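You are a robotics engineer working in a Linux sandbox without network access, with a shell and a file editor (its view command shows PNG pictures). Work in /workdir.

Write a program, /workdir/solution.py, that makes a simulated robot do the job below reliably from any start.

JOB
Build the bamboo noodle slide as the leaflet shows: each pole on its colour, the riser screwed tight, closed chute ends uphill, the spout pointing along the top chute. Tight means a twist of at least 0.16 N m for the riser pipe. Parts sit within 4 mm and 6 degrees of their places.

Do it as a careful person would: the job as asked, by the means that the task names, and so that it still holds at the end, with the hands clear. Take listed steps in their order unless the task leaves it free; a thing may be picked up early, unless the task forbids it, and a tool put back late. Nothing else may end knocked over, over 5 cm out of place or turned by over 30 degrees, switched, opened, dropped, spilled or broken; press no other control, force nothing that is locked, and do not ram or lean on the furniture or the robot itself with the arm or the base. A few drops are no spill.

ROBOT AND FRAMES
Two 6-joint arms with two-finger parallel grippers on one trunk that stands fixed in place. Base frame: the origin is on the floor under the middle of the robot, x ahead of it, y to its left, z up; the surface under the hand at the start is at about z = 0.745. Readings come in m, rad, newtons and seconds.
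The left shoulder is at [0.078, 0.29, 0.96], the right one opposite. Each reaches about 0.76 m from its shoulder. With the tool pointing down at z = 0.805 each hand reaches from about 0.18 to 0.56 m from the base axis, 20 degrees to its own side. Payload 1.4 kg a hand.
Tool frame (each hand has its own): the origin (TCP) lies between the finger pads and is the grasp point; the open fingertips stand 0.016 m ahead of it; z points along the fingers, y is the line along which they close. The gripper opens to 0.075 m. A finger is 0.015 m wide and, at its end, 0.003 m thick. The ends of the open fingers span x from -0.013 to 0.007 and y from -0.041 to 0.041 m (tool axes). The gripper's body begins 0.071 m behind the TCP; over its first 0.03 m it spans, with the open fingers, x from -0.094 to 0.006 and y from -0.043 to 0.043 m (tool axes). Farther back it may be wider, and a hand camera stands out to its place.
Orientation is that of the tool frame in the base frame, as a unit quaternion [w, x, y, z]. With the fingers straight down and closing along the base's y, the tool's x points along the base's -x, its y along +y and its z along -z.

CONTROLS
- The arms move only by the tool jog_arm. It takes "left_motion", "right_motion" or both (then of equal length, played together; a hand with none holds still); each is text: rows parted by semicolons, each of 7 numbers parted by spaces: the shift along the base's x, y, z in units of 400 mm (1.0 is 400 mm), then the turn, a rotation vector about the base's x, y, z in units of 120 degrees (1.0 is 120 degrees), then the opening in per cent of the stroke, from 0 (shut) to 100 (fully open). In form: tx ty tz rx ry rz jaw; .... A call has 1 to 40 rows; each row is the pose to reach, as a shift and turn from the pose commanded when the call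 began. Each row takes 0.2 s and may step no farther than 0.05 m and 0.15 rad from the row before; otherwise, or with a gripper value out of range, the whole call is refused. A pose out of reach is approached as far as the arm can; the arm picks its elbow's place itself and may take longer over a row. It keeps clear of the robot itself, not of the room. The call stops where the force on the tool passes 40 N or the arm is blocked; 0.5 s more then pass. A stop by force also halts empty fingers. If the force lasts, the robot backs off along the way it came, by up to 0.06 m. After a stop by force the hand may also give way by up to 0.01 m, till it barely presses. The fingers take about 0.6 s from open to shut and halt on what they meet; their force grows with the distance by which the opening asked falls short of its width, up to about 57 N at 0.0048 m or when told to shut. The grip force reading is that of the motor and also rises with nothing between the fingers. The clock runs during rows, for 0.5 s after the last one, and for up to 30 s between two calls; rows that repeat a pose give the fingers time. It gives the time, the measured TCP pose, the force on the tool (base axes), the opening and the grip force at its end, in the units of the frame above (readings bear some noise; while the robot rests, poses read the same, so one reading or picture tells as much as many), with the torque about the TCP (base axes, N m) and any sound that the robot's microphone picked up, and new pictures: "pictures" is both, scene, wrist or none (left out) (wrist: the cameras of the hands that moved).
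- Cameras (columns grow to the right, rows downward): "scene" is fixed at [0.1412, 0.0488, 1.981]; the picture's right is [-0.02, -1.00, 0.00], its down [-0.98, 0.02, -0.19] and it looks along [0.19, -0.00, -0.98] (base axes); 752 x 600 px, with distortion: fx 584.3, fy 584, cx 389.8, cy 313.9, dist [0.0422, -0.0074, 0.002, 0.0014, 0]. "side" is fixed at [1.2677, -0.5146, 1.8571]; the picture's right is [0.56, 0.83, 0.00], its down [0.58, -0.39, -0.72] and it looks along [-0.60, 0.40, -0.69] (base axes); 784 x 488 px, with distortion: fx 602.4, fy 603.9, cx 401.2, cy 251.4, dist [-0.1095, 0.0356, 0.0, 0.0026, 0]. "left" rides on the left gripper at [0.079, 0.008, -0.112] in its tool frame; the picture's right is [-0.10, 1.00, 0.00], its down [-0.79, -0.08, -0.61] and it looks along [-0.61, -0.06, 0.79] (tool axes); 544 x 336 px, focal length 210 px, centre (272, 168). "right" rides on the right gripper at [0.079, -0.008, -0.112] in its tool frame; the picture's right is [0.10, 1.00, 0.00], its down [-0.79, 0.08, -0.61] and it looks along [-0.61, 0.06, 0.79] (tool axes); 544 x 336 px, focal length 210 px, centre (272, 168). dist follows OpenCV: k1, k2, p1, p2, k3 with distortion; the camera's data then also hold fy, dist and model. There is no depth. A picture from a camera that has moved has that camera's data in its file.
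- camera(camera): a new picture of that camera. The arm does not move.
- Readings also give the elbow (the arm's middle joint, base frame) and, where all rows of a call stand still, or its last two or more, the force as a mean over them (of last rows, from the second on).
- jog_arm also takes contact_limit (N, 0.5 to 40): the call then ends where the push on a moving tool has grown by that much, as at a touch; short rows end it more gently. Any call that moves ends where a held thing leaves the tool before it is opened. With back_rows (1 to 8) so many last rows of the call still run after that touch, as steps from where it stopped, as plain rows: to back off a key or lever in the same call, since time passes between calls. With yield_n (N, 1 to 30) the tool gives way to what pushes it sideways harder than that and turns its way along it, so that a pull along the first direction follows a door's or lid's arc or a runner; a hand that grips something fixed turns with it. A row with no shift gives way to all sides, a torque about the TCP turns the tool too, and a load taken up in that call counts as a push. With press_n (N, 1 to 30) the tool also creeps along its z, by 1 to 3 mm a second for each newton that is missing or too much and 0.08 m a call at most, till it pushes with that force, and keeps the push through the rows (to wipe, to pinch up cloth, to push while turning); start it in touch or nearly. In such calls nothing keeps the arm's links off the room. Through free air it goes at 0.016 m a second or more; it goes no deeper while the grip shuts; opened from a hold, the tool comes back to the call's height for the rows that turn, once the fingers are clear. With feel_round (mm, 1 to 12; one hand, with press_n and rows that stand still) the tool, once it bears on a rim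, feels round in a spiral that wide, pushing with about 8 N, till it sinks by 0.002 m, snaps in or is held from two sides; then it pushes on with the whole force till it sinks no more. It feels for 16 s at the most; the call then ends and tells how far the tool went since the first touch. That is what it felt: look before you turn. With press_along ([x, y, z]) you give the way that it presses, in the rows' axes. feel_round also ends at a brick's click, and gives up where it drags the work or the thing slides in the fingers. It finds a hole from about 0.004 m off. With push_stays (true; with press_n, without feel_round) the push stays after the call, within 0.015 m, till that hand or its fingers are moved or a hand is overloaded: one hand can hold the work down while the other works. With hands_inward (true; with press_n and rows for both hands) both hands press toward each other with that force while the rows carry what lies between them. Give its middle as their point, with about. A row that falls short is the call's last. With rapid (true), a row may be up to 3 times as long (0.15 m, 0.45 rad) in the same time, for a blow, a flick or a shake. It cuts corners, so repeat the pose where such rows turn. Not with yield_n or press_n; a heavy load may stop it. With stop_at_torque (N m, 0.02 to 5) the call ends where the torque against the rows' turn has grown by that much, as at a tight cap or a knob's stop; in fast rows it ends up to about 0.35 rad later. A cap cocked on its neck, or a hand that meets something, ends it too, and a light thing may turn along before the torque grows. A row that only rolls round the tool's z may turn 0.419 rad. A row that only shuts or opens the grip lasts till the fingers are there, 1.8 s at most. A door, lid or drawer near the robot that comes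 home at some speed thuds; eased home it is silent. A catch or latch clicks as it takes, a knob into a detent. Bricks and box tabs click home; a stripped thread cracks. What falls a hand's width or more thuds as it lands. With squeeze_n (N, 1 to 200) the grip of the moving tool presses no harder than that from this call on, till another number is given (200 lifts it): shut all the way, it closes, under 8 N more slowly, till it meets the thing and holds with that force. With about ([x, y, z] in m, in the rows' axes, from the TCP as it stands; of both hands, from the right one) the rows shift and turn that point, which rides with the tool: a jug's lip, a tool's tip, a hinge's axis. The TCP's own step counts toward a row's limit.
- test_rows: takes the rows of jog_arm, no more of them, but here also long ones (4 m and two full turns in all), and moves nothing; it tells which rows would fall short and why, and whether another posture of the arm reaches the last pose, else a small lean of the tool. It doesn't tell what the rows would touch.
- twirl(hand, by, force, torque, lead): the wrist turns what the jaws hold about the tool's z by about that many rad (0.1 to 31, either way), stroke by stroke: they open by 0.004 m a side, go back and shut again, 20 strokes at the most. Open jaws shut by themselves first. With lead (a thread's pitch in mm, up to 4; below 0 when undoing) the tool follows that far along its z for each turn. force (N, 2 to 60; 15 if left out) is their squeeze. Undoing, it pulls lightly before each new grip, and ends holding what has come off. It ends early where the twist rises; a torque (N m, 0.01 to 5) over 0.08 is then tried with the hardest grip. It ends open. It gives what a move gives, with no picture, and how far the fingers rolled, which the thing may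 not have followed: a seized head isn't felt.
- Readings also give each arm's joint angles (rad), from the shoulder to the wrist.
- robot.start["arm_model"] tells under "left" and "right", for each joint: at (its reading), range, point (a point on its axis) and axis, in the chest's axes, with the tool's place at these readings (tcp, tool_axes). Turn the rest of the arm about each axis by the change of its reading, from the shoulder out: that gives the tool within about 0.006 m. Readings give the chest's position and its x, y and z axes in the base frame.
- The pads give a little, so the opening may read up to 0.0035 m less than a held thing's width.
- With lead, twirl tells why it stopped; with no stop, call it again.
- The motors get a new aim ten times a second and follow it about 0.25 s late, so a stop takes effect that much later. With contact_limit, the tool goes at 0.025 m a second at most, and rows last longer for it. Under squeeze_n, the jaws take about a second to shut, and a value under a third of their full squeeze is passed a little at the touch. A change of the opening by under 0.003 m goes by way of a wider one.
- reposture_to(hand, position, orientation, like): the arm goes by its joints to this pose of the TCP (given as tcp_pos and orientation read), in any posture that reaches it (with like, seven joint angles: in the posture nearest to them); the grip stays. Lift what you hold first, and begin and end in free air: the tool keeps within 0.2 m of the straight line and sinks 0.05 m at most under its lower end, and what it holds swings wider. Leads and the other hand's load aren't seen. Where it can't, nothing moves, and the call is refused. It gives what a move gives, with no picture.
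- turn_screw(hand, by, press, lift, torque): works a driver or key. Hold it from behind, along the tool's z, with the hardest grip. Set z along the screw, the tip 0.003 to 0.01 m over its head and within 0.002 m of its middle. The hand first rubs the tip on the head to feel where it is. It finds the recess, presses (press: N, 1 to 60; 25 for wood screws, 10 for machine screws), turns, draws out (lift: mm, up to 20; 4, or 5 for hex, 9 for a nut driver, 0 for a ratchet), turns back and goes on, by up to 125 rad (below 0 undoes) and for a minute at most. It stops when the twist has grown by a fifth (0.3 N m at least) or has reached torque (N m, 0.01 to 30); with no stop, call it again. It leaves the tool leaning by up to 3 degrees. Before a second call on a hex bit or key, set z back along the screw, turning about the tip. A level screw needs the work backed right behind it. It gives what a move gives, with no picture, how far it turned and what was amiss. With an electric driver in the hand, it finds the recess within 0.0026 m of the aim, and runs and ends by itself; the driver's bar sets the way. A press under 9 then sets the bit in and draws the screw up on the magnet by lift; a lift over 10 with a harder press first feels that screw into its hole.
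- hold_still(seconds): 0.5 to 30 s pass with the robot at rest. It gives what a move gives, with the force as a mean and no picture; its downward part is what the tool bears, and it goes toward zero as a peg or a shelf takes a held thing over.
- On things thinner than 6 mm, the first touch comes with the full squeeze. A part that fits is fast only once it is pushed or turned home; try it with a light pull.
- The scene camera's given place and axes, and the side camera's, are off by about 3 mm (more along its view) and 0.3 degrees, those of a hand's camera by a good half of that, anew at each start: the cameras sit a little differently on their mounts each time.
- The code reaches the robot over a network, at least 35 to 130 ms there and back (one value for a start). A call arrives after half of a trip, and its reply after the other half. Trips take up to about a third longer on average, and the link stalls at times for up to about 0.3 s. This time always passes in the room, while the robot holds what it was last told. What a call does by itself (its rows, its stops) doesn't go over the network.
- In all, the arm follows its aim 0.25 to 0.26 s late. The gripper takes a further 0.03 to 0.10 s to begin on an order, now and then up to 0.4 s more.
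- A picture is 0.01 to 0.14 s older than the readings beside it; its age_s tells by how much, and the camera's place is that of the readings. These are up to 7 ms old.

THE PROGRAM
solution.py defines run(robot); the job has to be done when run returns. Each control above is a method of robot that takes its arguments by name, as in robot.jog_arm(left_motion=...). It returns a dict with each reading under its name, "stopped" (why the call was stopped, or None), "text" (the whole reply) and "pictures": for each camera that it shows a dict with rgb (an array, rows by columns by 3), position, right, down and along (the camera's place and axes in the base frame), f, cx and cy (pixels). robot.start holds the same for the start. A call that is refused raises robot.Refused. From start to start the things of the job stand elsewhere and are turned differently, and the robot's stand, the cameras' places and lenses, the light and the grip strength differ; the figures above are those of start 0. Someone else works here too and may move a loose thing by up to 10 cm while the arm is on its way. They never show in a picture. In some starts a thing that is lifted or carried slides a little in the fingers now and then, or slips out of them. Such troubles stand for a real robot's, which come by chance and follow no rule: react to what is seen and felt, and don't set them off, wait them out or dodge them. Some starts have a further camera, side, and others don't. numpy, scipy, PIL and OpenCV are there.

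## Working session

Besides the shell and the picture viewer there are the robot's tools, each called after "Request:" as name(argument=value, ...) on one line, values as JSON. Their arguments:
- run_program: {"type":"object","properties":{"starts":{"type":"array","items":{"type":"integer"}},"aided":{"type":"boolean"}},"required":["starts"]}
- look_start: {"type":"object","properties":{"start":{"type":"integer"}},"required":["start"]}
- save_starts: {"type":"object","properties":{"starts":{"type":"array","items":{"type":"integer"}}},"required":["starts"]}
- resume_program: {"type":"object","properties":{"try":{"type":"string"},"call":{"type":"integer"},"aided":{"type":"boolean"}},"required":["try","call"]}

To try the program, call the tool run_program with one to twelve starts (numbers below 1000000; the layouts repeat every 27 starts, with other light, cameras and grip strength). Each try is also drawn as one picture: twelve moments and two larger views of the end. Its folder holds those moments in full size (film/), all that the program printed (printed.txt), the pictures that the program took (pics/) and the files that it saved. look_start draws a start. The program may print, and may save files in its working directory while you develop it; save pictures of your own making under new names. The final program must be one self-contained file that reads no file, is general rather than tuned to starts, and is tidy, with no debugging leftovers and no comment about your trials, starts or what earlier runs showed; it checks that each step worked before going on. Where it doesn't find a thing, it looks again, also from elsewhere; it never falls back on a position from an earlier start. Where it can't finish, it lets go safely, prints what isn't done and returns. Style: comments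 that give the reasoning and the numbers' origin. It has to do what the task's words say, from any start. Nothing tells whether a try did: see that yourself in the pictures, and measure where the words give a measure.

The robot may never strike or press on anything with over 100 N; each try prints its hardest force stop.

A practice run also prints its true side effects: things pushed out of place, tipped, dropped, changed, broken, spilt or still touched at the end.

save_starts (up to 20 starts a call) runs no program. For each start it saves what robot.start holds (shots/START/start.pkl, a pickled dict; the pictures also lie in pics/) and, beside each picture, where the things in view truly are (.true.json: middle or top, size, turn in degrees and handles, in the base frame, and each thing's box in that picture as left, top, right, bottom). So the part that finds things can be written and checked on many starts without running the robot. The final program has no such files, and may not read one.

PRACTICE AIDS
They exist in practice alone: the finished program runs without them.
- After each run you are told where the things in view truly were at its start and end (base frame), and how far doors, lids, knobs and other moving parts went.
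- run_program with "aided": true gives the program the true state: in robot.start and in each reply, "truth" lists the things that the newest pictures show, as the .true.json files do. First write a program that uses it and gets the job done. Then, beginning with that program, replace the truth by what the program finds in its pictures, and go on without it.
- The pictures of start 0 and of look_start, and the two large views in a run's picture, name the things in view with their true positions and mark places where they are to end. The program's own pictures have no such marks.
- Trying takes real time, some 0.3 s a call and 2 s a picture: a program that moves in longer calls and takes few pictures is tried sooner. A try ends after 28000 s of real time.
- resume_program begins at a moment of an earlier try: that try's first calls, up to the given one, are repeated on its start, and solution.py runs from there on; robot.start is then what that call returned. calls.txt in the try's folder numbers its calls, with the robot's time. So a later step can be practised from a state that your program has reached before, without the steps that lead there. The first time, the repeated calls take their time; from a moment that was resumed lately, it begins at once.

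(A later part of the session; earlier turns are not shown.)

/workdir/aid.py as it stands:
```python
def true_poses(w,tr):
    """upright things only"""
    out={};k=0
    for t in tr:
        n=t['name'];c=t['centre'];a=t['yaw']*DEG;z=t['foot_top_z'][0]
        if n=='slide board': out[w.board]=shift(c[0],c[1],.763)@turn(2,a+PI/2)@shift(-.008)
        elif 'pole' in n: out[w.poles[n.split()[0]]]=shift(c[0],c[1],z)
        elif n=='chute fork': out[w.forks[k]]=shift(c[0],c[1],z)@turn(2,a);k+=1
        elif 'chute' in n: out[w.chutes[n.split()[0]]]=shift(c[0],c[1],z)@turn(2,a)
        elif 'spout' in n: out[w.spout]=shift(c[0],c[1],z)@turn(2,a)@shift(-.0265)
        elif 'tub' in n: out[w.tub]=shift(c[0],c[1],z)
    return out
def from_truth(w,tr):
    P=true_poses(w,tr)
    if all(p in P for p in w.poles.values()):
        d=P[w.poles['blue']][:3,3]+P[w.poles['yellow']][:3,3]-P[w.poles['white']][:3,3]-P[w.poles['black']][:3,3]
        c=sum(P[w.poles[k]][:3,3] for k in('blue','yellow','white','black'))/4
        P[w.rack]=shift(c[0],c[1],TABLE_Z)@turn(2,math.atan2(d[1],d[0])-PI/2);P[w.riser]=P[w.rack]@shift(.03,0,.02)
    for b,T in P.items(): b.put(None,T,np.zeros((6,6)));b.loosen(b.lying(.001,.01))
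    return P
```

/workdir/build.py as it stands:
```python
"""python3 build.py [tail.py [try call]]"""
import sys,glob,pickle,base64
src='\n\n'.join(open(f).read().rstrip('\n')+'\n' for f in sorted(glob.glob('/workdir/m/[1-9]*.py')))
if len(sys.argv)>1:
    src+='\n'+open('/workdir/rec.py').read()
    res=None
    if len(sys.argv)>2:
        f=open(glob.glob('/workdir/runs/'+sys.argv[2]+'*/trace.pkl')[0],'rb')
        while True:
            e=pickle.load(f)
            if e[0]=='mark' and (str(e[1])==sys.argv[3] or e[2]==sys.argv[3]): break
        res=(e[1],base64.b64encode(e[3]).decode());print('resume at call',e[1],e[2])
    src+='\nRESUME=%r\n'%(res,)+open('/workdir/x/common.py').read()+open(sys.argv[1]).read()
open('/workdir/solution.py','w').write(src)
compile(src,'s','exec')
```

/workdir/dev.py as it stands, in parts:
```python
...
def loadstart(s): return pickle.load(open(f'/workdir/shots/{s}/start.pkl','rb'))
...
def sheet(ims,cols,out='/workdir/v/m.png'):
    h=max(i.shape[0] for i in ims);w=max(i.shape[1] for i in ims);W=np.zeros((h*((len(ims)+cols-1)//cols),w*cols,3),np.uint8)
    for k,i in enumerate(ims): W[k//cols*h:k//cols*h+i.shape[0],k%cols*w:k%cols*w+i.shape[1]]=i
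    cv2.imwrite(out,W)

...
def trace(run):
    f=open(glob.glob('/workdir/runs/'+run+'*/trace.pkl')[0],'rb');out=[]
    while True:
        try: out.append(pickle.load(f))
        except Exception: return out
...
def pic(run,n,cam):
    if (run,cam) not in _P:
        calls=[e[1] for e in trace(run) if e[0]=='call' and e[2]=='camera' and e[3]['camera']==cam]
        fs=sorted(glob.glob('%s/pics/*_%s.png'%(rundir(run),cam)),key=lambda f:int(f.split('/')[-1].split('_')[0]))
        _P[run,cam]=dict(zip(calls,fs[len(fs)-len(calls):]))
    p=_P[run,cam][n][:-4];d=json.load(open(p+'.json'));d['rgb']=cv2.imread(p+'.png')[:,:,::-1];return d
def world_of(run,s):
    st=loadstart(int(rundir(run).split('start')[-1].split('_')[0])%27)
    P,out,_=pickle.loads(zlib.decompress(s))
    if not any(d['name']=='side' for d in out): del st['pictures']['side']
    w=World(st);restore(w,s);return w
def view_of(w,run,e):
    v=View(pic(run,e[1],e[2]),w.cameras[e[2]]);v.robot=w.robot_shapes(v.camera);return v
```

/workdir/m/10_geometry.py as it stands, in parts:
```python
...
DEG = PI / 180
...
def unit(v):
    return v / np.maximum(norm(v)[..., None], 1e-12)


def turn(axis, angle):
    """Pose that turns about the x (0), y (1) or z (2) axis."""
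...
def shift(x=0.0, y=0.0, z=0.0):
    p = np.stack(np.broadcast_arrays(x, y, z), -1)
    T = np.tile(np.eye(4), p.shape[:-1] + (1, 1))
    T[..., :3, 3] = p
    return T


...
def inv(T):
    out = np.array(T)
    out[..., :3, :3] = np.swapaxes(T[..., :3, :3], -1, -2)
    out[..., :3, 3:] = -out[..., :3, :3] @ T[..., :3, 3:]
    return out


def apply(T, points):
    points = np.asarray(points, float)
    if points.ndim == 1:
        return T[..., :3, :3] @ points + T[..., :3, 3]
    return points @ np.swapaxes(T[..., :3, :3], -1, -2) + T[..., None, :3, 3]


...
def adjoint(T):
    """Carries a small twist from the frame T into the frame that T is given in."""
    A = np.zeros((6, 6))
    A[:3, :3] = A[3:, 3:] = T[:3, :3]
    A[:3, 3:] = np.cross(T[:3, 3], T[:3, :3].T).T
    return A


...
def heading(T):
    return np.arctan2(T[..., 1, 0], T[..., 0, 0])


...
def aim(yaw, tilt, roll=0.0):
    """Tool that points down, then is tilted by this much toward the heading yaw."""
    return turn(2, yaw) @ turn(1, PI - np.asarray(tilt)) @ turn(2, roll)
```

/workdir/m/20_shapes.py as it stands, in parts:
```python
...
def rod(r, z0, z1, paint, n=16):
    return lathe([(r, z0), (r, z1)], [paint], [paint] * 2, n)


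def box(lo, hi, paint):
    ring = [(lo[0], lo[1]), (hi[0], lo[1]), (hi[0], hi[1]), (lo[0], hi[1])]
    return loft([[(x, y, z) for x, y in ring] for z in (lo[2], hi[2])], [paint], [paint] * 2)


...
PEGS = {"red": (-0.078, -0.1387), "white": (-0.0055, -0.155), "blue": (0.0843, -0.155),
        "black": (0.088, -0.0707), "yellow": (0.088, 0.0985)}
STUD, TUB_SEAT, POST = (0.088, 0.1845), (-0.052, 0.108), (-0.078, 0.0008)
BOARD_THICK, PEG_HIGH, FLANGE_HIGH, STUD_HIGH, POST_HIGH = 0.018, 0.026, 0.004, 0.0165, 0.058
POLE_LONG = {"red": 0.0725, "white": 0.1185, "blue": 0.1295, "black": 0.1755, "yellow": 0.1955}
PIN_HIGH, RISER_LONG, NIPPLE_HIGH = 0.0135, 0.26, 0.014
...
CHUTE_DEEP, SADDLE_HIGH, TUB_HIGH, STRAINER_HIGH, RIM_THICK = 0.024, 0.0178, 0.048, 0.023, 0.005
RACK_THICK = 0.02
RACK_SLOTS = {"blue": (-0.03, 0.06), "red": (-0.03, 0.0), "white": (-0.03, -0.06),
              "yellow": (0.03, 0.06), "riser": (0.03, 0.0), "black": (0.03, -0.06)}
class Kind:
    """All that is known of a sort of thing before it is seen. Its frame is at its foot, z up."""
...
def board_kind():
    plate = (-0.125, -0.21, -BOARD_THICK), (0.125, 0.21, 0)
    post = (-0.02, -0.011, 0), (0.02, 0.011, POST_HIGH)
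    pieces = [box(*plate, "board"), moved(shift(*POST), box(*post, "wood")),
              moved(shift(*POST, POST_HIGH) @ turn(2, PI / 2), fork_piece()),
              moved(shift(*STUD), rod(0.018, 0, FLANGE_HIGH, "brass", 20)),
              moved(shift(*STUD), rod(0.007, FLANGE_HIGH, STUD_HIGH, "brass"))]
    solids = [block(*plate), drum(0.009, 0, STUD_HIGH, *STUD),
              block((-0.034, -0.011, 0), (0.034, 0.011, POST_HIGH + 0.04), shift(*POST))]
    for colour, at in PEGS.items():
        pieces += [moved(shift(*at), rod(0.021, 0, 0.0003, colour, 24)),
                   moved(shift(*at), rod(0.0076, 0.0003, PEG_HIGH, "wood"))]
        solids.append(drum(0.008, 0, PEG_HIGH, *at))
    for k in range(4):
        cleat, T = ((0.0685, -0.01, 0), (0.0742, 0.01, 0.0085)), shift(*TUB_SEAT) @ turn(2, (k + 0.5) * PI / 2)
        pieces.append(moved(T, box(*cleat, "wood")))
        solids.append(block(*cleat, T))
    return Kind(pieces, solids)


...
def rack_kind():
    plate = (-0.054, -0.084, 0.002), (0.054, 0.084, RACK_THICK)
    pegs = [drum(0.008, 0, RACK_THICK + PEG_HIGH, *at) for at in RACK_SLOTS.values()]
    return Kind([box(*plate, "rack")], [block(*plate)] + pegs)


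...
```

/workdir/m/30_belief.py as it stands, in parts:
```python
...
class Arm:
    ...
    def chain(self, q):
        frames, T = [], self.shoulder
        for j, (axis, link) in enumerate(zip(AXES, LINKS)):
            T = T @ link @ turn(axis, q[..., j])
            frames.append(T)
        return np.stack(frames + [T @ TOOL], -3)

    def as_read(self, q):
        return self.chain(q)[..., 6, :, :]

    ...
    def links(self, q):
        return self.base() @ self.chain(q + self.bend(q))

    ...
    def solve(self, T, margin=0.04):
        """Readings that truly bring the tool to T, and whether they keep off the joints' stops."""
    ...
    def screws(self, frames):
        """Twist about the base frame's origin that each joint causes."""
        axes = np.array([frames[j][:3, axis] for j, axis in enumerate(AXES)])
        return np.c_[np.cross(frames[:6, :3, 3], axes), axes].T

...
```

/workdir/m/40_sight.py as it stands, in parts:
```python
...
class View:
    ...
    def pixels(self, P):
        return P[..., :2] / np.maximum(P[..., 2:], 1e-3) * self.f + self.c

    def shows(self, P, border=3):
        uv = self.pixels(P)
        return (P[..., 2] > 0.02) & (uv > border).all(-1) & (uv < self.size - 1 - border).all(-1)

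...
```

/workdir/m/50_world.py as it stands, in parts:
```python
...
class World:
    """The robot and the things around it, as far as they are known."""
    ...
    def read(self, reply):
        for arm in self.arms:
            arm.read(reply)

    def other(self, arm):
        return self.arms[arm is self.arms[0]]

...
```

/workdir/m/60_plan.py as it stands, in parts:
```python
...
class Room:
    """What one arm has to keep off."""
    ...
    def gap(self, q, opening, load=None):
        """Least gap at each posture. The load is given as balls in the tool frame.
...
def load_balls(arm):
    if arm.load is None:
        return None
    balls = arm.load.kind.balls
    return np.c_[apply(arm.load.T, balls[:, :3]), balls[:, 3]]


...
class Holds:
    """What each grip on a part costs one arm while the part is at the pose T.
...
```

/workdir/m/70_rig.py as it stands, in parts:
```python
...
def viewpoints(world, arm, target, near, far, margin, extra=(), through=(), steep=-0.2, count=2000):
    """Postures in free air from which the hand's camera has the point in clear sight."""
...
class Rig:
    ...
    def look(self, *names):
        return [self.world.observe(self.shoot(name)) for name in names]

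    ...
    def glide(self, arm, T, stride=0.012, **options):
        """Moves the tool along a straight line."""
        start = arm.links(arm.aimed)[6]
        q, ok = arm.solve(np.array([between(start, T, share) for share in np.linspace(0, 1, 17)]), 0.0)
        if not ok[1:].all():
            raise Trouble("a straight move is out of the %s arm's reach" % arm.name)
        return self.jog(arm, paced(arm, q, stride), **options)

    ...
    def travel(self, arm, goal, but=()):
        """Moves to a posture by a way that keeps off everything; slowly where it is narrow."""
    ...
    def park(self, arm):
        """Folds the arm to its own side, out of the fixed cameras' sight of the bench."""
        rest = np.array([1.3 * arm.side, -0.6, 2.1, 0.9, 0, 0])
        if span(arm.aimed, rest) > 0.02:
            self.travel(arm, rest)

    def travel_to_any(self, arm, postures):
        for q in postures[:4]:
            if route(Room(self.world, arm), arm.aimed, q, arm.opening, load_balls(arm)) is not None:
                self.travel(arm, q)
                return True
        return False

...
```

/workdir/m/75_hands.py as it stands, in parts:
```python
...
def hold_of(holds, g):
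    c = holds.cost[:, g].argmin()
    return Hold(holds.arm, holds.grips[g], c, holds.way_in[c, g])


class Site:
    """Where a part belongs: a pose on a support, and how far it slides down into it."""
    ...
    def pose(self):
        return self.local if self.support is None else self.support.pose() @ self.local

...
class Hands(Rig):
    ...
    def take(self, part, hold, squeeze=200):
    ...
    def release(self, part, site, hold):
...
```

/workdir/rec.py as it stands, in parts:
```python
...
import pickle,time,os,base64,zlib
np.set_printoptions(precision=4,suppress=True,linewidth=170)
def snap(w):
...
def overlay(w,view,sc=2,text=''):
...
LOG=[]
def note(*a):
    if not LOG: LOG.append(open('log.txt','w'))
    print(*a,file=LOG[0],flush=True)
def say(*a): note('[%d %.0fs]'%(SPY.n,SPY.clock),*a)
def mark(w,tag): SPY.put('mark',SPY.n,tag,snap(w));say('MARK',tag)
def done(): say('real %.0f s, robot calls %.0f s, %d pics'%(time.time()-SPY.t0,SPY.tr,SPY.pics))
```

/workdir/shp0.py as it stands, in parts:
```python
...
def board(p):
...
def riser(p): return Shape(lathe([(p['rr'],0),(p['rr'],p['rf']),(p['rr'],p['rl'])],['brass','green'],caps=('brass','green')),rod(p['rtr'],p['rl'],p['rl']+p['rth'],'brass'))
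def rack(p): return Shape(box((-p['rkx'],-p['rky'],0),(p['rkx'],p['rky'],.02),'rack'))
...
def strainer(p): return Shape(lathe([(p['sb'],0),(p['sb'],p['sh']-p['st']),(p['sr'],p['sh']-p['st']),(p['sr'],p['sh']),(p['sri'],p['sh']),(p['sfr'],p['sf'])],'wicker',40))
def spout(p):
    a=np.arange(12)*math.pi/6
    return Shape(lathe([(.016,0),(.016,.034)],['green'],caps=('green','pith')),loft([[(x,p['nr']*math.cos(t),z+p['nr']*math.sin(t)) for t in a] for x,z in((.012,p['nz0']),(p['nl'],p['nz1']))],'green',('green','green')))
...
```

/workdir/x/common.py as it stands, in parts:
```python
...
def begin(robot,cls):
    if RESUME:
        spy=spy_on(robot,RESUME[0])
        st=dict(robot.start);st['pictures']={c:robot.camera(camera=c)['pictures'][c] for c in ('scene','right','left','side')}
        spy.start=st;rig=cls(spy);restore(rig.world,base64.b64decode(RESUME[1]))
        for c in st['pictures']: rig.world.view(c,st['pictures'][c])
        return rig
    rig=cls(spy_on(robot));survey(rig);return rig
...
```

View /workdir/runs/010_start0/film.png

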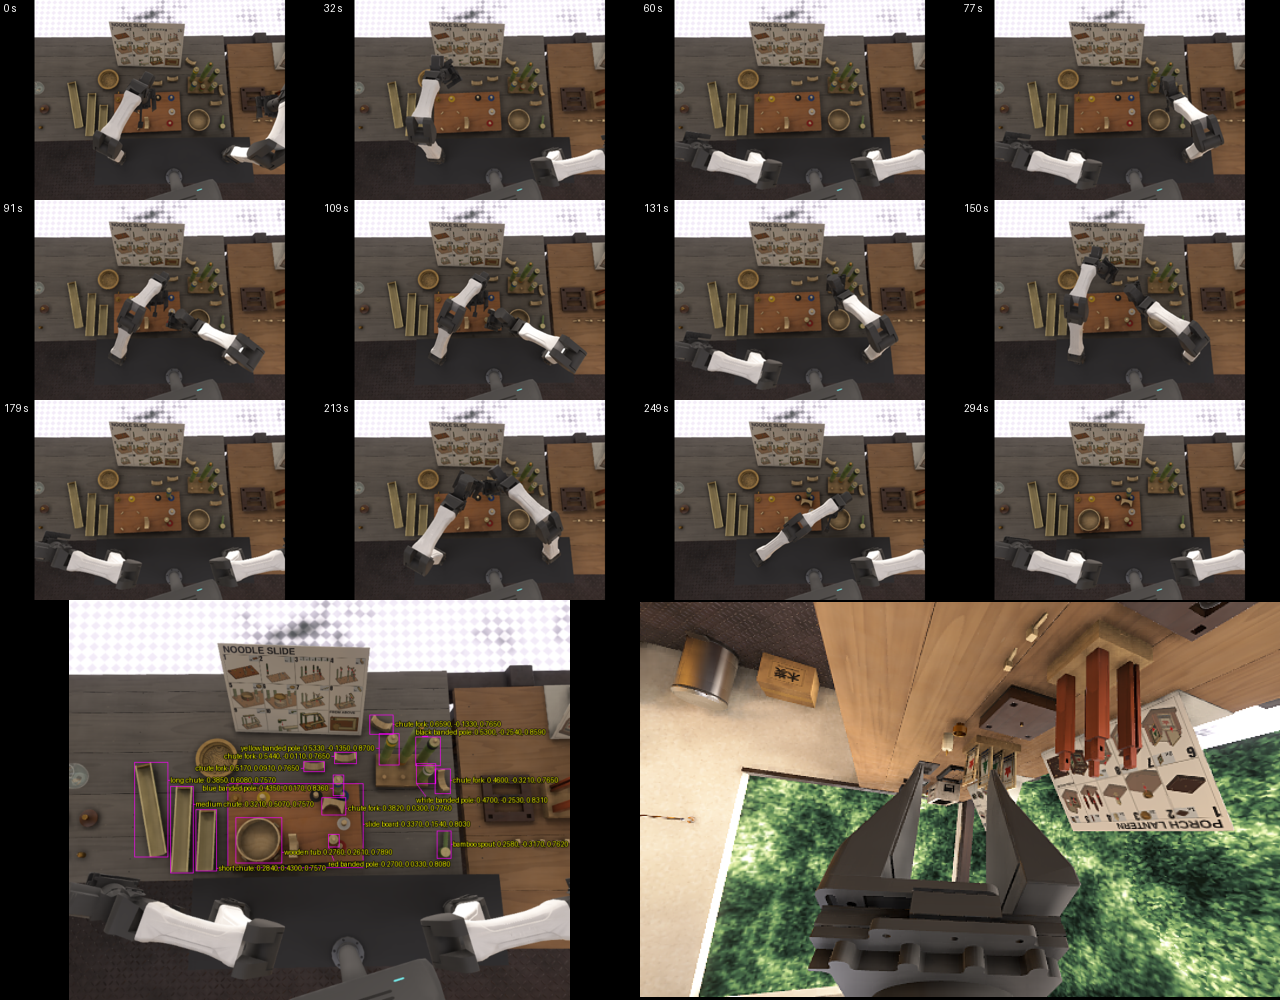

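```bash
cd /workdir && cat > zoom.py <<'E'
"""python3 zoom.py run cols half scale body z call... : crops around a point on a body, plain and with overlay"""
exec(open('dev.py').read())
run,cols,half,sc,name,z=sys.argv[1],int(sys.argv[2]),int(sys.argv[3]),float(sys.argv[4]),sys.argv[5],float(sys.argv[6]);L=[e for e in trace(run) if e[0]=='look'];ims=[]
for a in sys.argv[7:]:
    plain=a.endswith('p');a=a.rstrip('p');a,_,b=a.partition('-');b=b or a
    for e in L:
        if int(a)<=e[1]<=int(b):
            w=world_of(run,e[4]);v=view_of(w,run,e)
            B=[x.load for x in w.arms if x.load] if name=='load' else [x for x in w.things if x.name.startswith(name)]
            if not B: continue
            P=apply(inv(v.T)@B[0].pose(),(0,0,z))
            if not v.shows(P): continue
            im=cv2.resize((255*(v.rgb[:,:,::-1]/255)**.7).astype(np.uint8),None,fx=sc,fy=sc,interpolation=cv2.INTER_CUBIC) if plain else overlay(w,v,sc)
            h=int(half*sc);im=cv2.copyMakeBorder(im,h,h,h,h,0);u=(v.pixels(P)*sc).astype(int);im=im[u[1]:u[1]+2*h,u[0]:u[0]+2*h]
            if e[2] in('left','right'): im=im[::-1,::-1].copy()
            cv2.putText(im,'%d %s'%e[1:3],(4,14),0,.5,(0,255,255),1);ims.append(im)
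sheet(ims,cols)
E
python3 - <<'E'
s=open('/workdir/dev.py').read()
s=s.replace("e[3]['camera']==cam]","e[3]['camera']==cam]")
open('/workdir/dev.py','w').write(s)
E
python3 zoom.py 010_start0 4 40 5 load 0 59-60p 108-109p 151-152p 59-60
```

```text
(no output)
```

View /workdir/v/m.png

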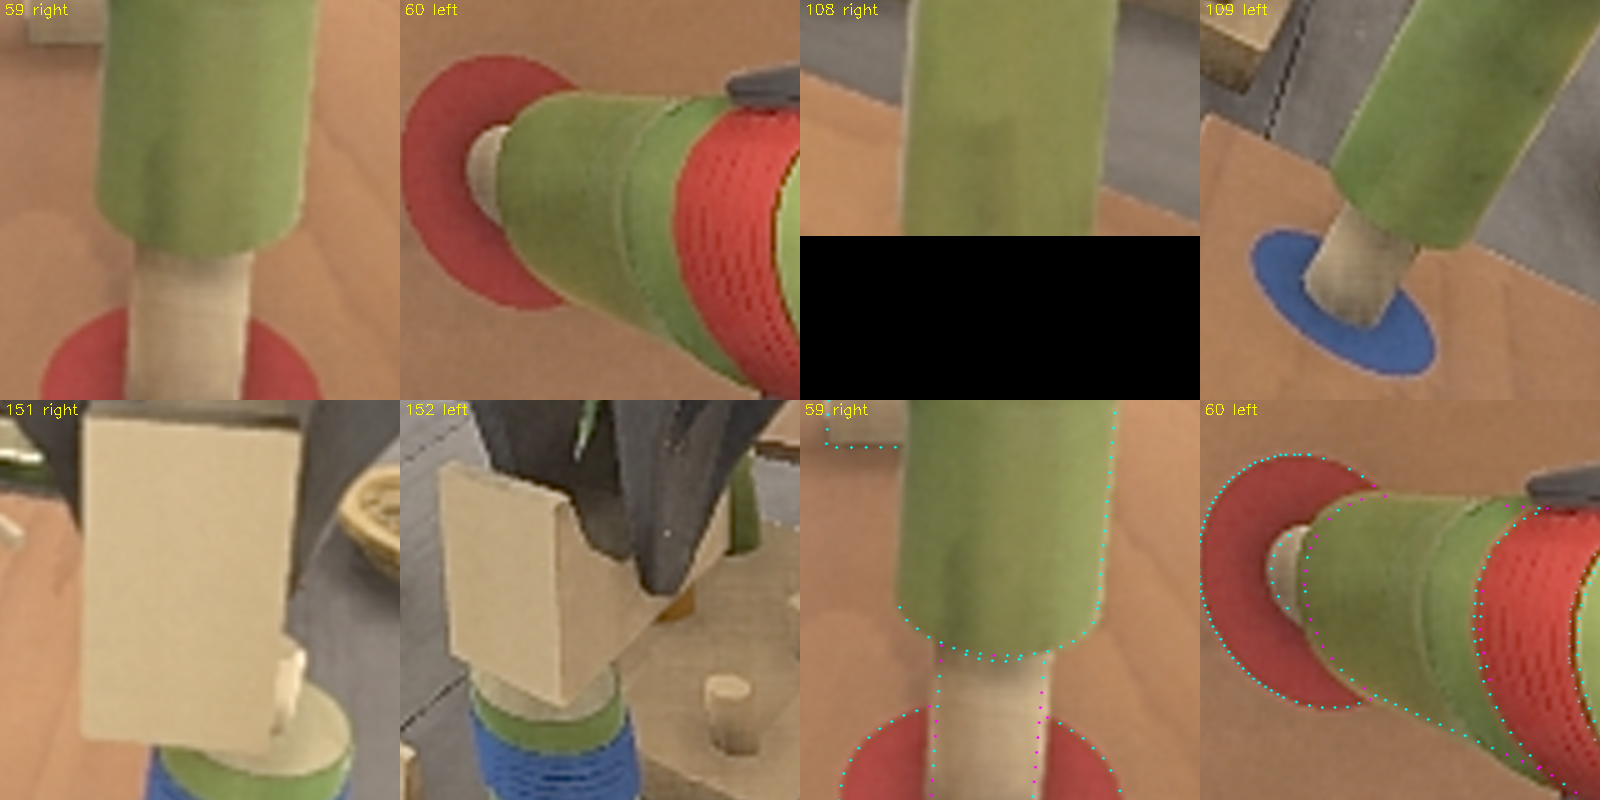

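```bash
cd /workdir && cat > stiff.py <<'E'
exec(open('dev.py').read())
def commands(runs,s):
    st=loadstart(s);w=World(st);out=[]
    cmd={a.name:a.as_read(a.q) for a in w.arms}
    for a in w.arms: a.errors[:]=0
    for run,hi in runs:
        for e in trace(run):
            if e[0]=='call' and e[2]=='jog_arm' and e[1]<=hi:
                w.read(e[4])
                for a in w.arms:
                    a.errors[:]=0
                    if a.name+'_motion' in e[3]:
                        r=np.array(e[3][a.name+'_motion'].split(';')[-1].split(),float);C=cmd[a.name]
                        cmd[a.name]=pose(Rotation.from_rotvec(r[3:6]*120*DEG).as_matrix()@C[:3,:3],C[:3,3]+r[:3]*.4)
                        F=a.chain(a.q);J=adjoint(shift(*-F[6][:3,3]))@a.screws(F)
                        out.append((e[1],a.name,a.solve(cmd[a.name])[0]-a.q,-J.T@np.r_[a.force,a.moment],a.q.copy(),e[4]['stopped'],a.solve(cmd[a.name])[0]))
    return out
if __name__=='__main__':
    o=commands([('009_start0',28),('010_start0',999)],0)
    for n,h,e,t,q,s,_ in o:
        if 50<=n<=65 or 100<=n<=114 or 190<n<198: print(n,h,(e*1e3).round(1),t.round(2))
    for h in('left','right'):
        E=np.array([x[2] for x in o if x[1]==h]);T=np.array([x[3] for x in o if x[1]==h])
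        print(h,np.array([np.polyfit(E[:,j],T[:,j],1) for j in range(6)]).T,np.array([np.corrcoef(E[:,j],T[:,j])[0,1] for j in range(6)]))
E
python3 stiff.py
```

```text
50 right [  1.4   0.6   0.5 -18.7  -6.1   5.6] [ 0.14 -0.13 -0.6  -0.34 -0.06 -0.03]
51 right [  1.6  -5.1  -0.7 -13.9  -2.8   4.9] [ 0.12 -0.28 -0.2  -0.07 -0.12  0.02]
52 right [ 2.1 -6.7 -1.8 -8.8  1.4  4.3] [-0.08 -0.49 -0.43 -0.18 -0.03  0.01]
53 right [ 2.5 -8.3 -2.8 -4.7  4.6  3.6] [-0.1  -0.5  -0.39 -0.13  0.03  0.01]
56 right [ 1.9 -7.9 -3.5 -1.2  4.1 -0.4] [-0.11 -0.47 -0.66 -0.29  0.    0.04]
57 right [ 2.  -4.9 -4.2 -0.   3.8 -2. ] [-0.06 -0.43 -0.23 -0.05 -0.05 -0.01]
58 right [ 0.6 -1.9 -5.  -1.9  0.2 -3.8] [-0.23 -0.06 -0.07 -0.02  0.14 -0.04]
61 right [ 0.8  8.   6.7 -6.6  1.1 -4.7] [-0.05  0.71  0.5   0.13  0.13 -0.08]
62 right [ 0.4 12.7 14.4 39.7  1.  -2.3] [-0.09  0.79  1.15  0.56  0.08  0.  ]
63 right [-0.9 11.8 10.7 47.6 -0.9 -0.6] [-0.11  0.98  1.22  0.57  0.16 -0.01]
64 right [ 0.6 12.5 10.4 48.5  1.6 -0.8] [0.12 1.01 1.5  0.76 0.04 0.05]
100 right [ 2.9 -7.   0.5 -6.6  3.1  2. ] [-0.18  0.14  0.34  0.18  0.11 -0.01]
101 right [ 2.9 -9.5 -4.4 -3.1  1.4  2. ] [ 0.14 -0.7  -0.88 -0.41 -0.02  0.07]
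104 right [  1.9 -10.4  -4.2  -5.9  -0.7   0.9] [ 0.36 -0.39  0.01  0.11 -0.11  0.02]
105 right [  0.9 -11.4  -3.9  -9.   -2.9  -0.3] [-0.28 -0.57 -0.21  0.01  0.15 -0.05]
106 right [ -1.7 -12.9   0.6 -13.4  -4.5  -1.5] [ 0.34 -0.47 -0.55 -0.25 -0.08  0.04]
107 right [ -2.2 -12.8   4.6 -18.2  -6.2  -1.7] [-0.11 -0.01  0.45  0.34  0.03 -0.07]
110 right [ -2.3  -1.6  10.3 -18.8  -7.   -2.2] [-0.09  0.36  0.53  0.25  0.02 -0.03]
111 right [ -2.2  26.   20.   -2.1 -11.   -1.2] [-0.08  1.93  1.41  0.32 -0.07  0.07]
112 right [ -2.5  15.7  22.   15.2 -10.8  -1.6] [ 0.04  1.43  1.54  0.71 -0.08  0.01]
113 right [ -2.1   5.3   9.5  41.1 -10.9  -1.8] [-0.05  0.85  1.45  0.83 -0.04 -0.04]
193 left [ 1.3  2.4  4.5 -4.4 -0.8 -3.6] [ 0.01 -0.19 -0.21 -0.09  0.07 -0.01]
194 left [  2.3   8.    7.5 -12.9  -1.6  -3.4] [-0.03  0.02 -0.41 -0.38 -0.02 -0.02]
195 left [  1.9  17.7  11.7 -23.1  -1.3  -3.5] [-0.09  0.74  0.39 -0.2   0.05 -0.08]
196 left [  1.4  26.9  15.9 -35.1  -1.   -3.6] [-0.08  1.39  0.75 -0.28 -0.17  0.04]
left [[19.4142 28.5964  2.9259 20.5979 -1.1395  4.1682]
 [-0.0249  0.0188 -0.0188  0.0044 -0.0154  0.0049]] [ 0.3841  0.5572  0.0315  0.2736 -0.0326  0.1973]
right [[18.5567 56.434  71.8081 13.6074  1.7348  5.8619]
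 [ 0.0012  0.0464  0.089   0.0403  0.0046 -0.0005]] [0.277  0.6957 0.648  0.3968 0.0752 0.3527]
```

```bash
cd /workdir && cat > t.py <<'E'
exec(open('stiff.py').read().split("if __name__")[0])
o=commands([('009_start0',28),('010_start0',999)],0);last={}
for n,h,e,t,q,s,c in o:
    if h in last and (29<=n<=61 or 77<=n<=110 or 126<=n<=153):
        print(n,h[0],' | '.join('%5.1f %5.1f %5.1f'%tuple(np.clip((1e3*(c[j]-last[h][1][j]),1e3*(q[j]-last[h][0][j]),1e3*e[j]),-99,99)) for j in range(6)))
    last[h]=q,c
E
python3 t.py | grep -v " l "
```

```text
29 r  99.0  99.0   0.7 |  99.0  99.0   5.0 |  99.0  99.0  -1.6 | -99.0 -99.0  -4.1 |  99.0  99.0  -0.9 |  99.0  99.0   5.6
31 r -38.3 -34.3  -3.2 |  99.0  99.0   3.9 | -97.0 -93.8  -4.8 | -99.0 -99.0  -4.7 | -29.7 -21.3  -9.4 | -34.2 -20.9  -7.6
33 r  -7.7  -6.7  -4.2 |   3.1   5.5   1.6 |  -5.2  -3.0  -7.0 |  -4.4  -9.5   0.5 | -10.6 -10.1  -9.9 |  -7.8  -6.9  -8.4
34 r  -1.0  -1.4  -3.7 |  -2.4  -0.2  -0.6 |  -2.1  -8.0  -1.1 |   5.1   4.6   0.9 |  -0.5  -4.8  -5.6 |  -0.9  -5.1  -4.3
35 r   0.4  -1.2  -2.1 |  -2.2  -0.5  -2.3 |   5.9   0.4   4.4 |   0.4   0.1   1.3 |   4.3  -1.6   0.4 |   4.1  -0.1  -0.0
36 r   1.6   0.3  -0.9 |  -1.7   0.2  -4.2 |   5.4  12.1  -2.3 |   0.4  -5.0   6.7 |   5.9   3.9   2.4 |   4.2   4.0   0.2
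37 r   0.0   0.2  -1.0 |   0.0  -0.1  -4.0 |   0.0  -0.2  -2.1 |   0.0   0.9   5.8 |   0.0  -0.1   2.5 |   0.0   1.0  -0.8
38 r  -1.1  -1.0  -1.2 | -99.0 -98.9  -9.8 | -50.7 -41.6 -11.2 |  99.0  99.0  12.4 |  -2.1  -0.3   0.7 |   0.8   0.1  -0.1
42 r  99.0  99.0   4.9 | -99.0 -99.0  -3.9 |  99.0  99.0   1.0 | -38.6 -21.0  -5.3 | -99.0 -99.0  -4.4 | -99.0 -99.0  -2.7
46 r  -0.5   2.6   1.8 |  30.2  19.3   7.0 |  24.8  23.5   2.3 | -55.2 -47.2 -13.3 | -11.3  -8.9  -6.8 |   5.0  -1.0   3.3
50 r  -0.8  -0.4   1.4 |  25.7  32.2   0.6 |  -2.3  -0.5   0.5 | -24.6 -19.1 -18.7 |  -9.3  -9.9  -6.1 |   2.2  -0.0   5.6
51 r  -0.3  -0.4   1.6 |  -6.2  -0.5  -5.1 |  -1.3  -0.1  -0.7 |  -5.5 -10.4 -13.9 |   0.8  -2.5  -2.8 |   2.2   2.9   4.9
52 r   0.1  -0.4   2.1 |  -5.8  -4.2  -6.7 |  -1.2  -0.1  -1.8 |   5.0  -0.0  -8.8 |   3.4  -0.7   1.4 |  -0.5   0.2   4.3
53 r   0.4   0.1   2.5 |  -1.7  -0.1  -8.3 |  -1.1  -0.0  -2.8 |   5.1   1.0  -4.7 |   4.2   1.0   4.6 |  -0.6   0.0   3.6
56 r  -1.2  -0.7   1.9 |  -1.6  -2.0  -7.9 |  -2.1  -1.4  -3.5 |   5.7   2.1  -1.2 |   4.0   4.4   4.1 |  -0.1   3.9  -0.4
57 r  -0.7  -0.8   2.0 |   0.4  -2.7  -4.9 |  -0.6   0.2  -4.2 |   3.4   2.2  -0.0 |  -0.1   0.2   3.8 |  -3.7  -2.0  -2.0
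58 r  -0.0   1.3   0.6 |   3.0   0.0  -1.9 |  -0.8   0.0  -5.0 |   1.1   3.0  -1.9 |  -0.3   3.3   0.2 |  -1.9  -0.1  -3.8
61 r   0.3   0.1   0.8 |  35.2  25.4   8.0 |  18.1   6.3   6.7 | -52.0 -47.3  -6.6 |  -0.1  -1.0   1.1 |  -0.7   0.2  -4.7
77 r  99.0  99.0   1.8 |  99.0  99.0   5.9 | -54.7 -63.4   0.2 | -99.0 -99.0  -7.0 |  99.0  99.0   3.3 |  99.0  99.0   5.2
79 r -51.9 -44.8  -5.3 |  99.0  99.0   3.7 | -50.1 -50.0   0.1 | -99.0 -99.0 -11.4 | -35.9 -24.1  -8.5 | -46.5 -33.0  -8.3
81 r -16.0 -17.5  -3.8 |   2.9   3.0   3.6 |  10.1   1.3   9.0 | -18.4 -20.5  -9.3 | -20.7 -25.1  -4.1 |  -6.1  -9.0  -5.4
82 r   1.5   1.0  -3.3 |  -0.1  -0.8   4.3 |   9.0  16.6   1.4 |   1.9  -8.3   0.9 |   4.3   2.5  -2.3 |   2.6  -1.2  -1.6
83 r   0.7  -1.0  -1.5 |   0.5   0.3   4.5 |  -7.5  -0.9  -5.1 |  10.4   1.3  10.0 |   2.0  -0.4   0.1 |   3.8   0.2   2.0
84 r   1.7   2.7  -2.4 |   0.3   2.3   2.4 |  -6.6  -9.6  -2.1 |   9.1  16.9   2.2 |   2.4   7.4  -4.9 |   3.7   4.9   0.8
85 r   0.0  -1.5  -0.9 |   0.0   0.9   1.6 |   0.0  -2.2   0.1 |   0.0   2.2   0.0 |   0.0  -2.1  -2.8 |   0.0   0.0   0.8
86 r  -0.7  -2.9   1.2 | -61.8 -51.0  -9.2 | -94.4 -85.5  -8.8 |  99.0  99.0   4.8 |   2.8  -2.1   2.1 |   1.2   0.0   1.9
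90 r  99.0  99.0   4.8 |  67.7  51.4   7.1 | -99.0 -99.0 -12.7 |  50.7  53.7   1.9 | -12.8 -13.0   2.2 | -16.6 -17.0   2.3
94 r   4.9   6.2   3.6 |  11.2  14.2   4.1 |  31.3  19.6  -1.1 | -45.3 -34.6  -8.9 |   1.7  -0.4   4.3 |   0.4   0.1   2.6
98 r   4.3   6.2   1.7 |   2.6   7.5  -0.8 |  17.3   8.4   7.9 | -39.0 -30.6 -17.2 |   4.4   5.2   3.5 |  -0.8  -0.0   1.8
99 r  -0.7  -2.9   3.9 |  -4.0  -1.1  -3.7 |   9.2   9.9   7.2 |  -8.6  -9.7 -16.1 |  -0.4  -1.9   5.0 |   0.1  -0.0   1.9
100 r   1.6   2.5   2.9 |  -2.9   0.4  -7.0 |  -0.7   6.0   0.5 |   1.1  -8.4  -6.6 |   1.3   3.2   3.1 |  -0.0  -0.1   2.0
101 r  -0.5  -0.5   2.9 |  -3.2  -0.7  -9.5 |  -6.7  -1.8  -4.4 |   9.5   6.0  -3.1 |  -1.7  -0.0   1.4 |   0.0   0.1   2.0
104 r  -0.9   0.1   1.9 |  -3.8  -2.8 -10.4 |  -4.1  -4.3  -4.2 |   1.6   4.4  -5.9 |  -2.0   0.1  -0.7 |  -0.2   0.9   0.9
105 r  -1.0   0.0   0.9 |  -1.0   0.0 -11.4 |   0.3   0.0  -3.9 |  -3.0   0.0  -9.0 |  -2.2   0.0  -2.9 |  -1.1   0.0  -0.3
106 r  -1.0   1.6  -1.7 |  -1.0   0.4 -12.9 |   0.3  -4.2   0.6 |  -3.0   1.5 -13.4 |  -2.2  -0.6  -4.5 |  -1.1   0.1  -1.5
107 r  -2.4  -1.9  -2.2 |  -1.5  -1.6 -12.8 |   4.5   0.5   4.6 |  -4.5   0.2 -18.2 |  -1.7  -0.0  -6.2 |  -1.3  -1.0  -1.7
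110 r  -0.9  -0.8  -2.3 |  14.9   3.8  -1.6 |  26.2  20.5  10.3 | -41.3 -40.6 -18.8 |  -0.6   0.2  -7.0 |   0.5   1.0  -2.2
126 r  99.0  99.0   4.3 |  99.0  99.0   7.7 | -15.8 -21.6  -1.2 |  -0.8   6.9  -9.1 | -62.5 -62.3  -3.6 | -99.0 -99.0  -2.2
128 r   5.0   5.4   3.9 |  99.0  99.0   6.0 |  65.4  60.0   4.2 | -99.0 -99.0  -5.5 |   0.8  -0.0  -2.7 |   1.9   0.0  -0.3
130 r   5.5   5.0   4.4 |   5.3   8.0   3.3 |  37.4  38.4   3.1 | -57.7 -59.0  -4.2 |  17.8  10.3   4.7 |   5.5   2.0   3.2
131 r   0.4   1.7   3.1 |  -3.1  -0.6   0.8 |  -0.6   3.6  -1.1 |   1.4  -4.2   1.4 |   8.2   3.9   9.0 |   3.5   4.0   2.7
132 r  -1.3   2.1  -0.4 |  -2.5   0.2  -1.9 |  -4.2  -0.3  -5.0 |   5.5   1.7   5.2 |   4.6  10.0   3.7 |  -0.2   0.9   1.5
133 r  -3.4  -3.2  -0.5 |  -2.7  -0.7  -3.9 |  -3.9  -7.3  -1.6 |   3.8   7.1   1.9 |  -4.9  -1.5   0.2 |  -1.1   0.0   0.4
134 r   0.0   0.9  -1.4 |   0.0   0.5  -4.4 |   0.0  -4.7   3.2 |   0.0   5.0  -3.1 |   0.0  -0.4   0.6 |   0.0  -0.0   0.4
135 r   1.7  -1.4   1.7 | -99.0 -93.4 -11.4 | -49.0 -44.0  -1.8 |  99.0  99.0   1.3 |   3.0   0.7   3.0 |   1.9   0.0   2.3
139 r  99.0  99.0   2.8 |  82.6  62.2   9.0 | -99.0 -99.0 -11.0 |  99.0  99.0  -3.5 |  99.0  99.0   3.8 |  99.0  99.0   6.5
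143 r   3.5   3.2   3.1 |   1.7   4.5   6.3 |  66.7  53.6   2.1 | -70.7 -68.7  -5.5 |  -0.9   0.3   2.5 |  -2.4   5.8  -1.7
147 r   4.1   4.3   2.9 |   4.9   6.8   4.4 |  25.3  25.5   1.8 | -29.7 -31.4  -3.9 |  -0.8  -0.5   2.1 |   0.8  -3.8   2.9
148 r  -0.1   0.0   2.9 |  -1.8   0.2   2.4 |   0.6   0.0   2.4 |   2.0  -0.1  -1.8 |  -0.4   0.0   1.7 |   4.4  -0.0   7.3
149 r  -0.1   1.4   1.4 |  -2.0  -0.5   0.9 |   0.6   4.8  -1.8 |   2.1  -0.9   1.3 |  -0.5   0.2   1.1 |   4.4   5.0   6.6
150 r  -1.5  -2.8   2.8 |  -1.5   0.8  -1.3 |  -4.2  -1.7  -4.3 |   3.1   2.9   1.5 |  -0.6  -0.3   0.8 |  -0.3   0.0   6.3
153 r  -1.7   1.4  -0.3 |   4.1   0.3   2.5 |  37.1  28.6   4.1 | -42.9 -32.6  -8.8 |   0.1   0.2   0.7 |   0.2   0.0   6.4
```

```bash
cd /workdir && python3 - <<'E'
s=open('m/20_shapes.py').read()
s=s.replace('''pieces = [box(*plate, "board"), moved''','''pieces = [box(*plate, "board"), rod(0.01, -BOARD_THICK - FEET, -BOARD_THICK, "black", 4), moved''')
s=s.replace("RACK_THICK = 0.02\n","RACK_THICK, FEET = 0.02, 0.002\n")
s=s.replace("plate = (-0.054, -0.084, 0.002)","plate = (-0.054, -0.084, FEET)")
s=s.replace('Kind([box(*plate, "rack")], [block','Kind([box(*plate, "rack"), rod(0.01, 0, FEET, "black", 4)], [block')
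open('m/20_shapes.py','w').write(s)
s=open('rec.py').read()
s=s.replace("np.set_printoptions(precision=4,suppress=True,linewidth=170)","np.set_printoptions(precision=4,suppress=True,linewidth=170,legacy='1.25')\nimport re")
s=s.replace("print(*a,file=LOG[0],flush=True)","print(re.sub(r'(\\d\\.\\d{4})\\d+',r'\\1',' '.join(map(str,a))),file=LOG[0],flush=True)")
open('rec.py','w').write(s)
E
cat > x/e2.py <<'E'
import traceback
def closeups(rig,arm,target,through,n,near=.09,far=.14,axis=None,margin=.015):
    w=rig.world
    q=viewpoints(w,arm,np.asarray(target),near,far,margin,through=through,steep=-1 if axis is not None else .15,count=12000)
    d=unit(target-(arm.links(q)[:,6]@arm.camera.T)[:,:3,3])
    if axis is not None: k=d@axis>.6;q,d=q[k],d[k]
    say('closeups',len(q))
    if not len(q): return
    pick=[int(np.argmax(d@axis)) if axis is not None else int(np.argmax(d[:,2]))]
    while len(pick)<n: pick.append(int(np.argmin((d@d[pick].T).max(1))))
    for k in pick:
        if rig.travel_to_any(arm,q[k:k+1]): rig.look(arm.name)
def show(rig,part,arm):
    w=rig.world;h=Holds(w,arm,part,part.pose());g=h.best.argmin();hold=hold_of(h,g);at=part.pose()@part.kind.copies[hold.copy]
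    rig.take(part,hold);other=w.other(arm)
    rng=np.random.default_rng(0);n=6000
    T=shift(rng.uniform(.3,.5,n),rng.uniform(-.15,.1,n),rng.uniform(1.05,1.2,n))@aim(rng.uniform(-1,2,n),rng.uniform(0,2.4,n),rng.uniform(-2,2,n))
    q,ok=arm.solve(T,.15);ok[ok]=Room(w,arm).gap(q[ok],arm.width,load_balls(arm))>.035
    want=unit(np.array([.45,-1,0]));s=np.where(ok,(T@part.T)[:,:3,2]@want,-9)
    rig.travel_to_any(arm,q[np.argsort(-s)]);rig.look(arm.name);mark(w,'show '+part.name)
    closeups(rig,other,part.pose()[:3,3],[part],3,axis=part.pose()[:3,2])
    rig.park(other)
    return hold,at
def run(robot):
    rig=begin(robot,Hands);w=rig.world;L,R=w.arms
    try:
        B=w.board.pose()
        for at in (STUD,PEGS['yellow'],PEGS['white']): closeups(rig,L,apply(B,(*at,.012)),[w.board],3)
        closeups(rig,L,apply(B,(*POST,.08)),[w.board],2,far=.16)
        closeups(rig,L,apply(w.strainer.pose(),(0,0,.02)),[w.strainer],3,.12,.18)
        closeups(rig,L,apply(w.chutes['short'].pose(),(-.08,0,.02)),[w.chutes['short']],3,.1,.16)
        closeups(rig,L,apply(w.chutes['medium'].pose(),(.12,0,.02)),[w.chutes['medium']],2,.1,.16)
        rig.park(L)
        for c in('white','blue','black'): closeups(rig,R,apply(w.poles[c].pose(),(0,0,POLE_LONG[c])),[w.poles[c]],2)
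        closeups(rig,R,apply(w.riser.pose(),(0,0,RISER_LONG)),[w.riser],2)
        closeups(rig,R,apply(w.spout.pose(),(.02,0,.02)),[w.spout],3,.11,.16)
        rig.park(R);mark(w,'closeups')
        f=min(w.forks,key=lambda f:Holds(w,R,f,f.pose()).best.min())
        for part in(f,w.spout):
            hold,at=show(rig,part,R)
            rig.travel(R,R.solve(shift(z=.04)@at@inv(part.T))[0]);rig.glide(R,shift(z=-.001)@at@inv(part.T));rig.release(part,Site(None,at,0),hold);rig.park(R)
        mark(w,'pipes')
        hold,at=show(rig,w.poles['blue'],R);part=w.poles['blue']
        at=w.board.pose()@shift(0,-.06)@turn(2,heading(at))
        rig.travel(R,R.solve(shift(z=.04)@at@inv(part.T))[0]);rig.glide(R,shift(z=0)@at@inv(part.T));rig.release(part,Site(None,at,0),hold);rig.park(R)
        closeups(rig,R,apply(w.rack.pose(),(*RACK_SLOTS['blue'],.04)),[w.rack],2)
        show(rig,w.riser,R)
        closeups(rig,L,apply(w.rack.pose(),(*RACK_SLOTS['riser'],.04)),[w.rack],2,far=.22)
    except Trouble: note(traceback.format_exc())
    finally: done()
E
python3 build.py x/e2.py
```

```text
(no output)
```

Request:
run_program(starts=[0,10])

```text
start 0: the program ran to its end; ended at 521 s after 208 calls; force stops 0; side effects: fl riser is still touched; picture: runs/011_start0/film.png
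truly, at the start (base frame, m): slide board middle [0.337, 0.154, 0.803], turned -89.0 degrees; medium chute middle [0.321, 0.507, 0.757], turned -180.0 degrees; short chute middle [0.284, 0.43, 0.757], turned 180.0 degrees; long chute middle [0.385, 0.608, 0.757], turned -167.0 degrees; red banded pole middle [0.471, -0.193, 0.808], turned -92.0 degrees; chute fork middle [0.517, 0.091, 0.765], turned -1.0 degrees; blue banded pole middle [0.473, -0.133, 0.836], turned -92.0 degrees; chute fork middle [0.544, -0.011, 0.765], turned -179.0 degrees; white banded pole middle [0.47, -0.253, 0.831], turned -92.0 degrees; chute fork middle [0.46, -0.321, 0.765], turned 99.0 degrees; yellow banded pole middle [0.533, -0.135, 0.87], turned -92.0 degrees; chute fork middle [0.659, -0.133, 0.765], turned 151.0 degrees; black banded pole middle [0.53, -0.254, 0.859], turned -92.0 degrees; chute fork middle [0.379, -0.279, 0.765], turned 1.0 degrees; bamboo spout middle [0.258, -0.317, 0.762], turned -11.0 degrees; wooden tub middle [0.271, -0.165, 0.769], turned -93.0 degrees
truly, at the end (base frame, m): slide board middle [0.337, 0.154, 0.803], turned -89.0 degrees; medium chute middle [0.321, 0.507, 0.757], turned -180.0 degrees; short chute middle [0.284, 0.43, 0.757], turned 180.0 degrees; long chute middle [0.385, 0.608, 0.757], turned -167.0 degrees; red banded pole middle [0.471, -0.193, 0.808], turned -92.0 degrees; chute fork middle [0.517, 0.091, 0.765], turned -1.0 degrees; blue banded pole middle [0.328, 0.091, 0.836], turned -90.0 degrees; chute fork middle [0.544, -0.011, 0.765], turned -179.0 degrees; white banded pole middle [0.47, -0.253, 0.831], turned -92.0 degrees; chute fork middle [0.46, -0.321, 0.765], turned 99.0 degrees; yellow banded pole middle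 [0.533, -0.135, 0.87], turned -92.0 degrees; chute fork middle [0.659, -0.133, 0.765], turned 151.0 degrees; black banded pole middle [0.53, -0.254, 0.859], turned -92.0 degrees; chute fork middle [0.379, -0.275, 0.765], turned 1.0 degrees; bamboo spout middle [0.257, -0.321, 0.762], turned -25.0 degrees; wooden tub middle [0.271, -0.165, 0.769], turned -93.0 degrees

start 10: the program crashed; ended at 295 s after 101 calls; force stops 0; side effects: none; picture: runs/011_start10/film.png
truly, at the start (base frame, m): slide board middle [0.284, 0.14, 0.803], turned -91.0 degrees; medium chute middle [0.325, 0.516, 0.757], turned 180.0 degrees; short chute middle [0.296, 0.438, 0.757], turned 176.0 degrees; long chute middle [0.382, 0.626, 0.757], turned 165.0 degrees; red banded pole middle [0.425, -0.18, 0.808], turned -90.0 degrees; chute fork middle [0.512, 0.076, 0.765], turned 70.0 degrees; blue banded pole middle [0.425, -0.12, 0.836], turned -90.0 degrees; chute fork middle [0.567, -0.198, 0.765], turned 93.0 degrees; white banded pole middle [0.425, -0.24, 0.831], turned -90.0 degrees; chute fork middle [0.33, -0.14, 0.765], turned 57.0 degrees; yellow banded pole middle [0.485, -0.12, 0.87], turned -90.0 degrees; chute fork middle [0.379, -0.32, 0.765], turned -108.0 degrees; black banded pole middle [0.485, -0.24, 0.859], turned -90.0 degrees; chute fork middle [0.543, -0.303, 0.765], turned -168.0 degrees; bamboo spout middle [0.268, -0.317, 0.762], turned 15.0 degrees; wooden tub middle [0.208, -0.16, 0.769], turned -90.0 degrees
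truly, at the end (base frame, m): slide board middle [0.284, 0.14, 0.803], turned -91.0 degrees; medium chute middle [0.325, 0.516, 0.757], turned 180.0 degrees; short chute middle [0.296, 0.438, 0.757], turned 176.0 degrees; long chute middle [0.382, 0.626, 0.757], turned 165.0 degrees; red banded pole middle [0.425, -0.18, 0.808], turned -90.0 degrees; chute fork middle [0.512, 0.076, 0.765], turned 70.0 degrees; blue banded pole middle [0.425, -0.12, 0.836], turned -90.0 degrees; chute fork middle [0.567, -0.198, 0.765], turned 93.0 degrees; white banded pole middle [0.425, -0.24, 0.831], turned -90.0 degrees; chute fork middle [0.33, -0.14, 0.765], turned 57.0 degrees; yellow banded pole middle [0.485, -0.12, 0.87], turned -90.0 degrees; chute fork middle [0.379, -0.32, 0.765], turned -108.0 degrees; black banded pole middle [0.485, -0.24, 0.859], turned -90.0 degrees; chute fork middle [0.543, -0.303, 0.765], turned -168.0 degrees; bamboo spout middle [0.268, -0.317, 0.762], turned 15.0 degrees; wooden tub middle [0.208, -0.16, 0.769], turned -90.0 degrees
Traceback (most recent call last):
  File "solution.py", line 1771, in run
    f=min(w.forks,key=lambda f:Holds(w,R,f,f.pose()).best.min())
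  File "solution.py", line 1771, in <lambda>
    f=min(w.forks,key=lambda f:Holds(w,R,f,f.pose()).best.min())
                               ~~~~~^^^^^^^^^^^^^^^^
  File "solution.py", line 1204, in __init__
    self.tool = T @ kind.copies[:, None] @ np.array([g.T for g in kind.grips])
                ~~^~~~~~~~~~~~~~~~~~~~~~
ValueError: matmul: Input operand 0 does not have enough dimensions (has 0, gufunc core with signature (n?,k),(k,m?)->(n?,m?) requires 1)
```

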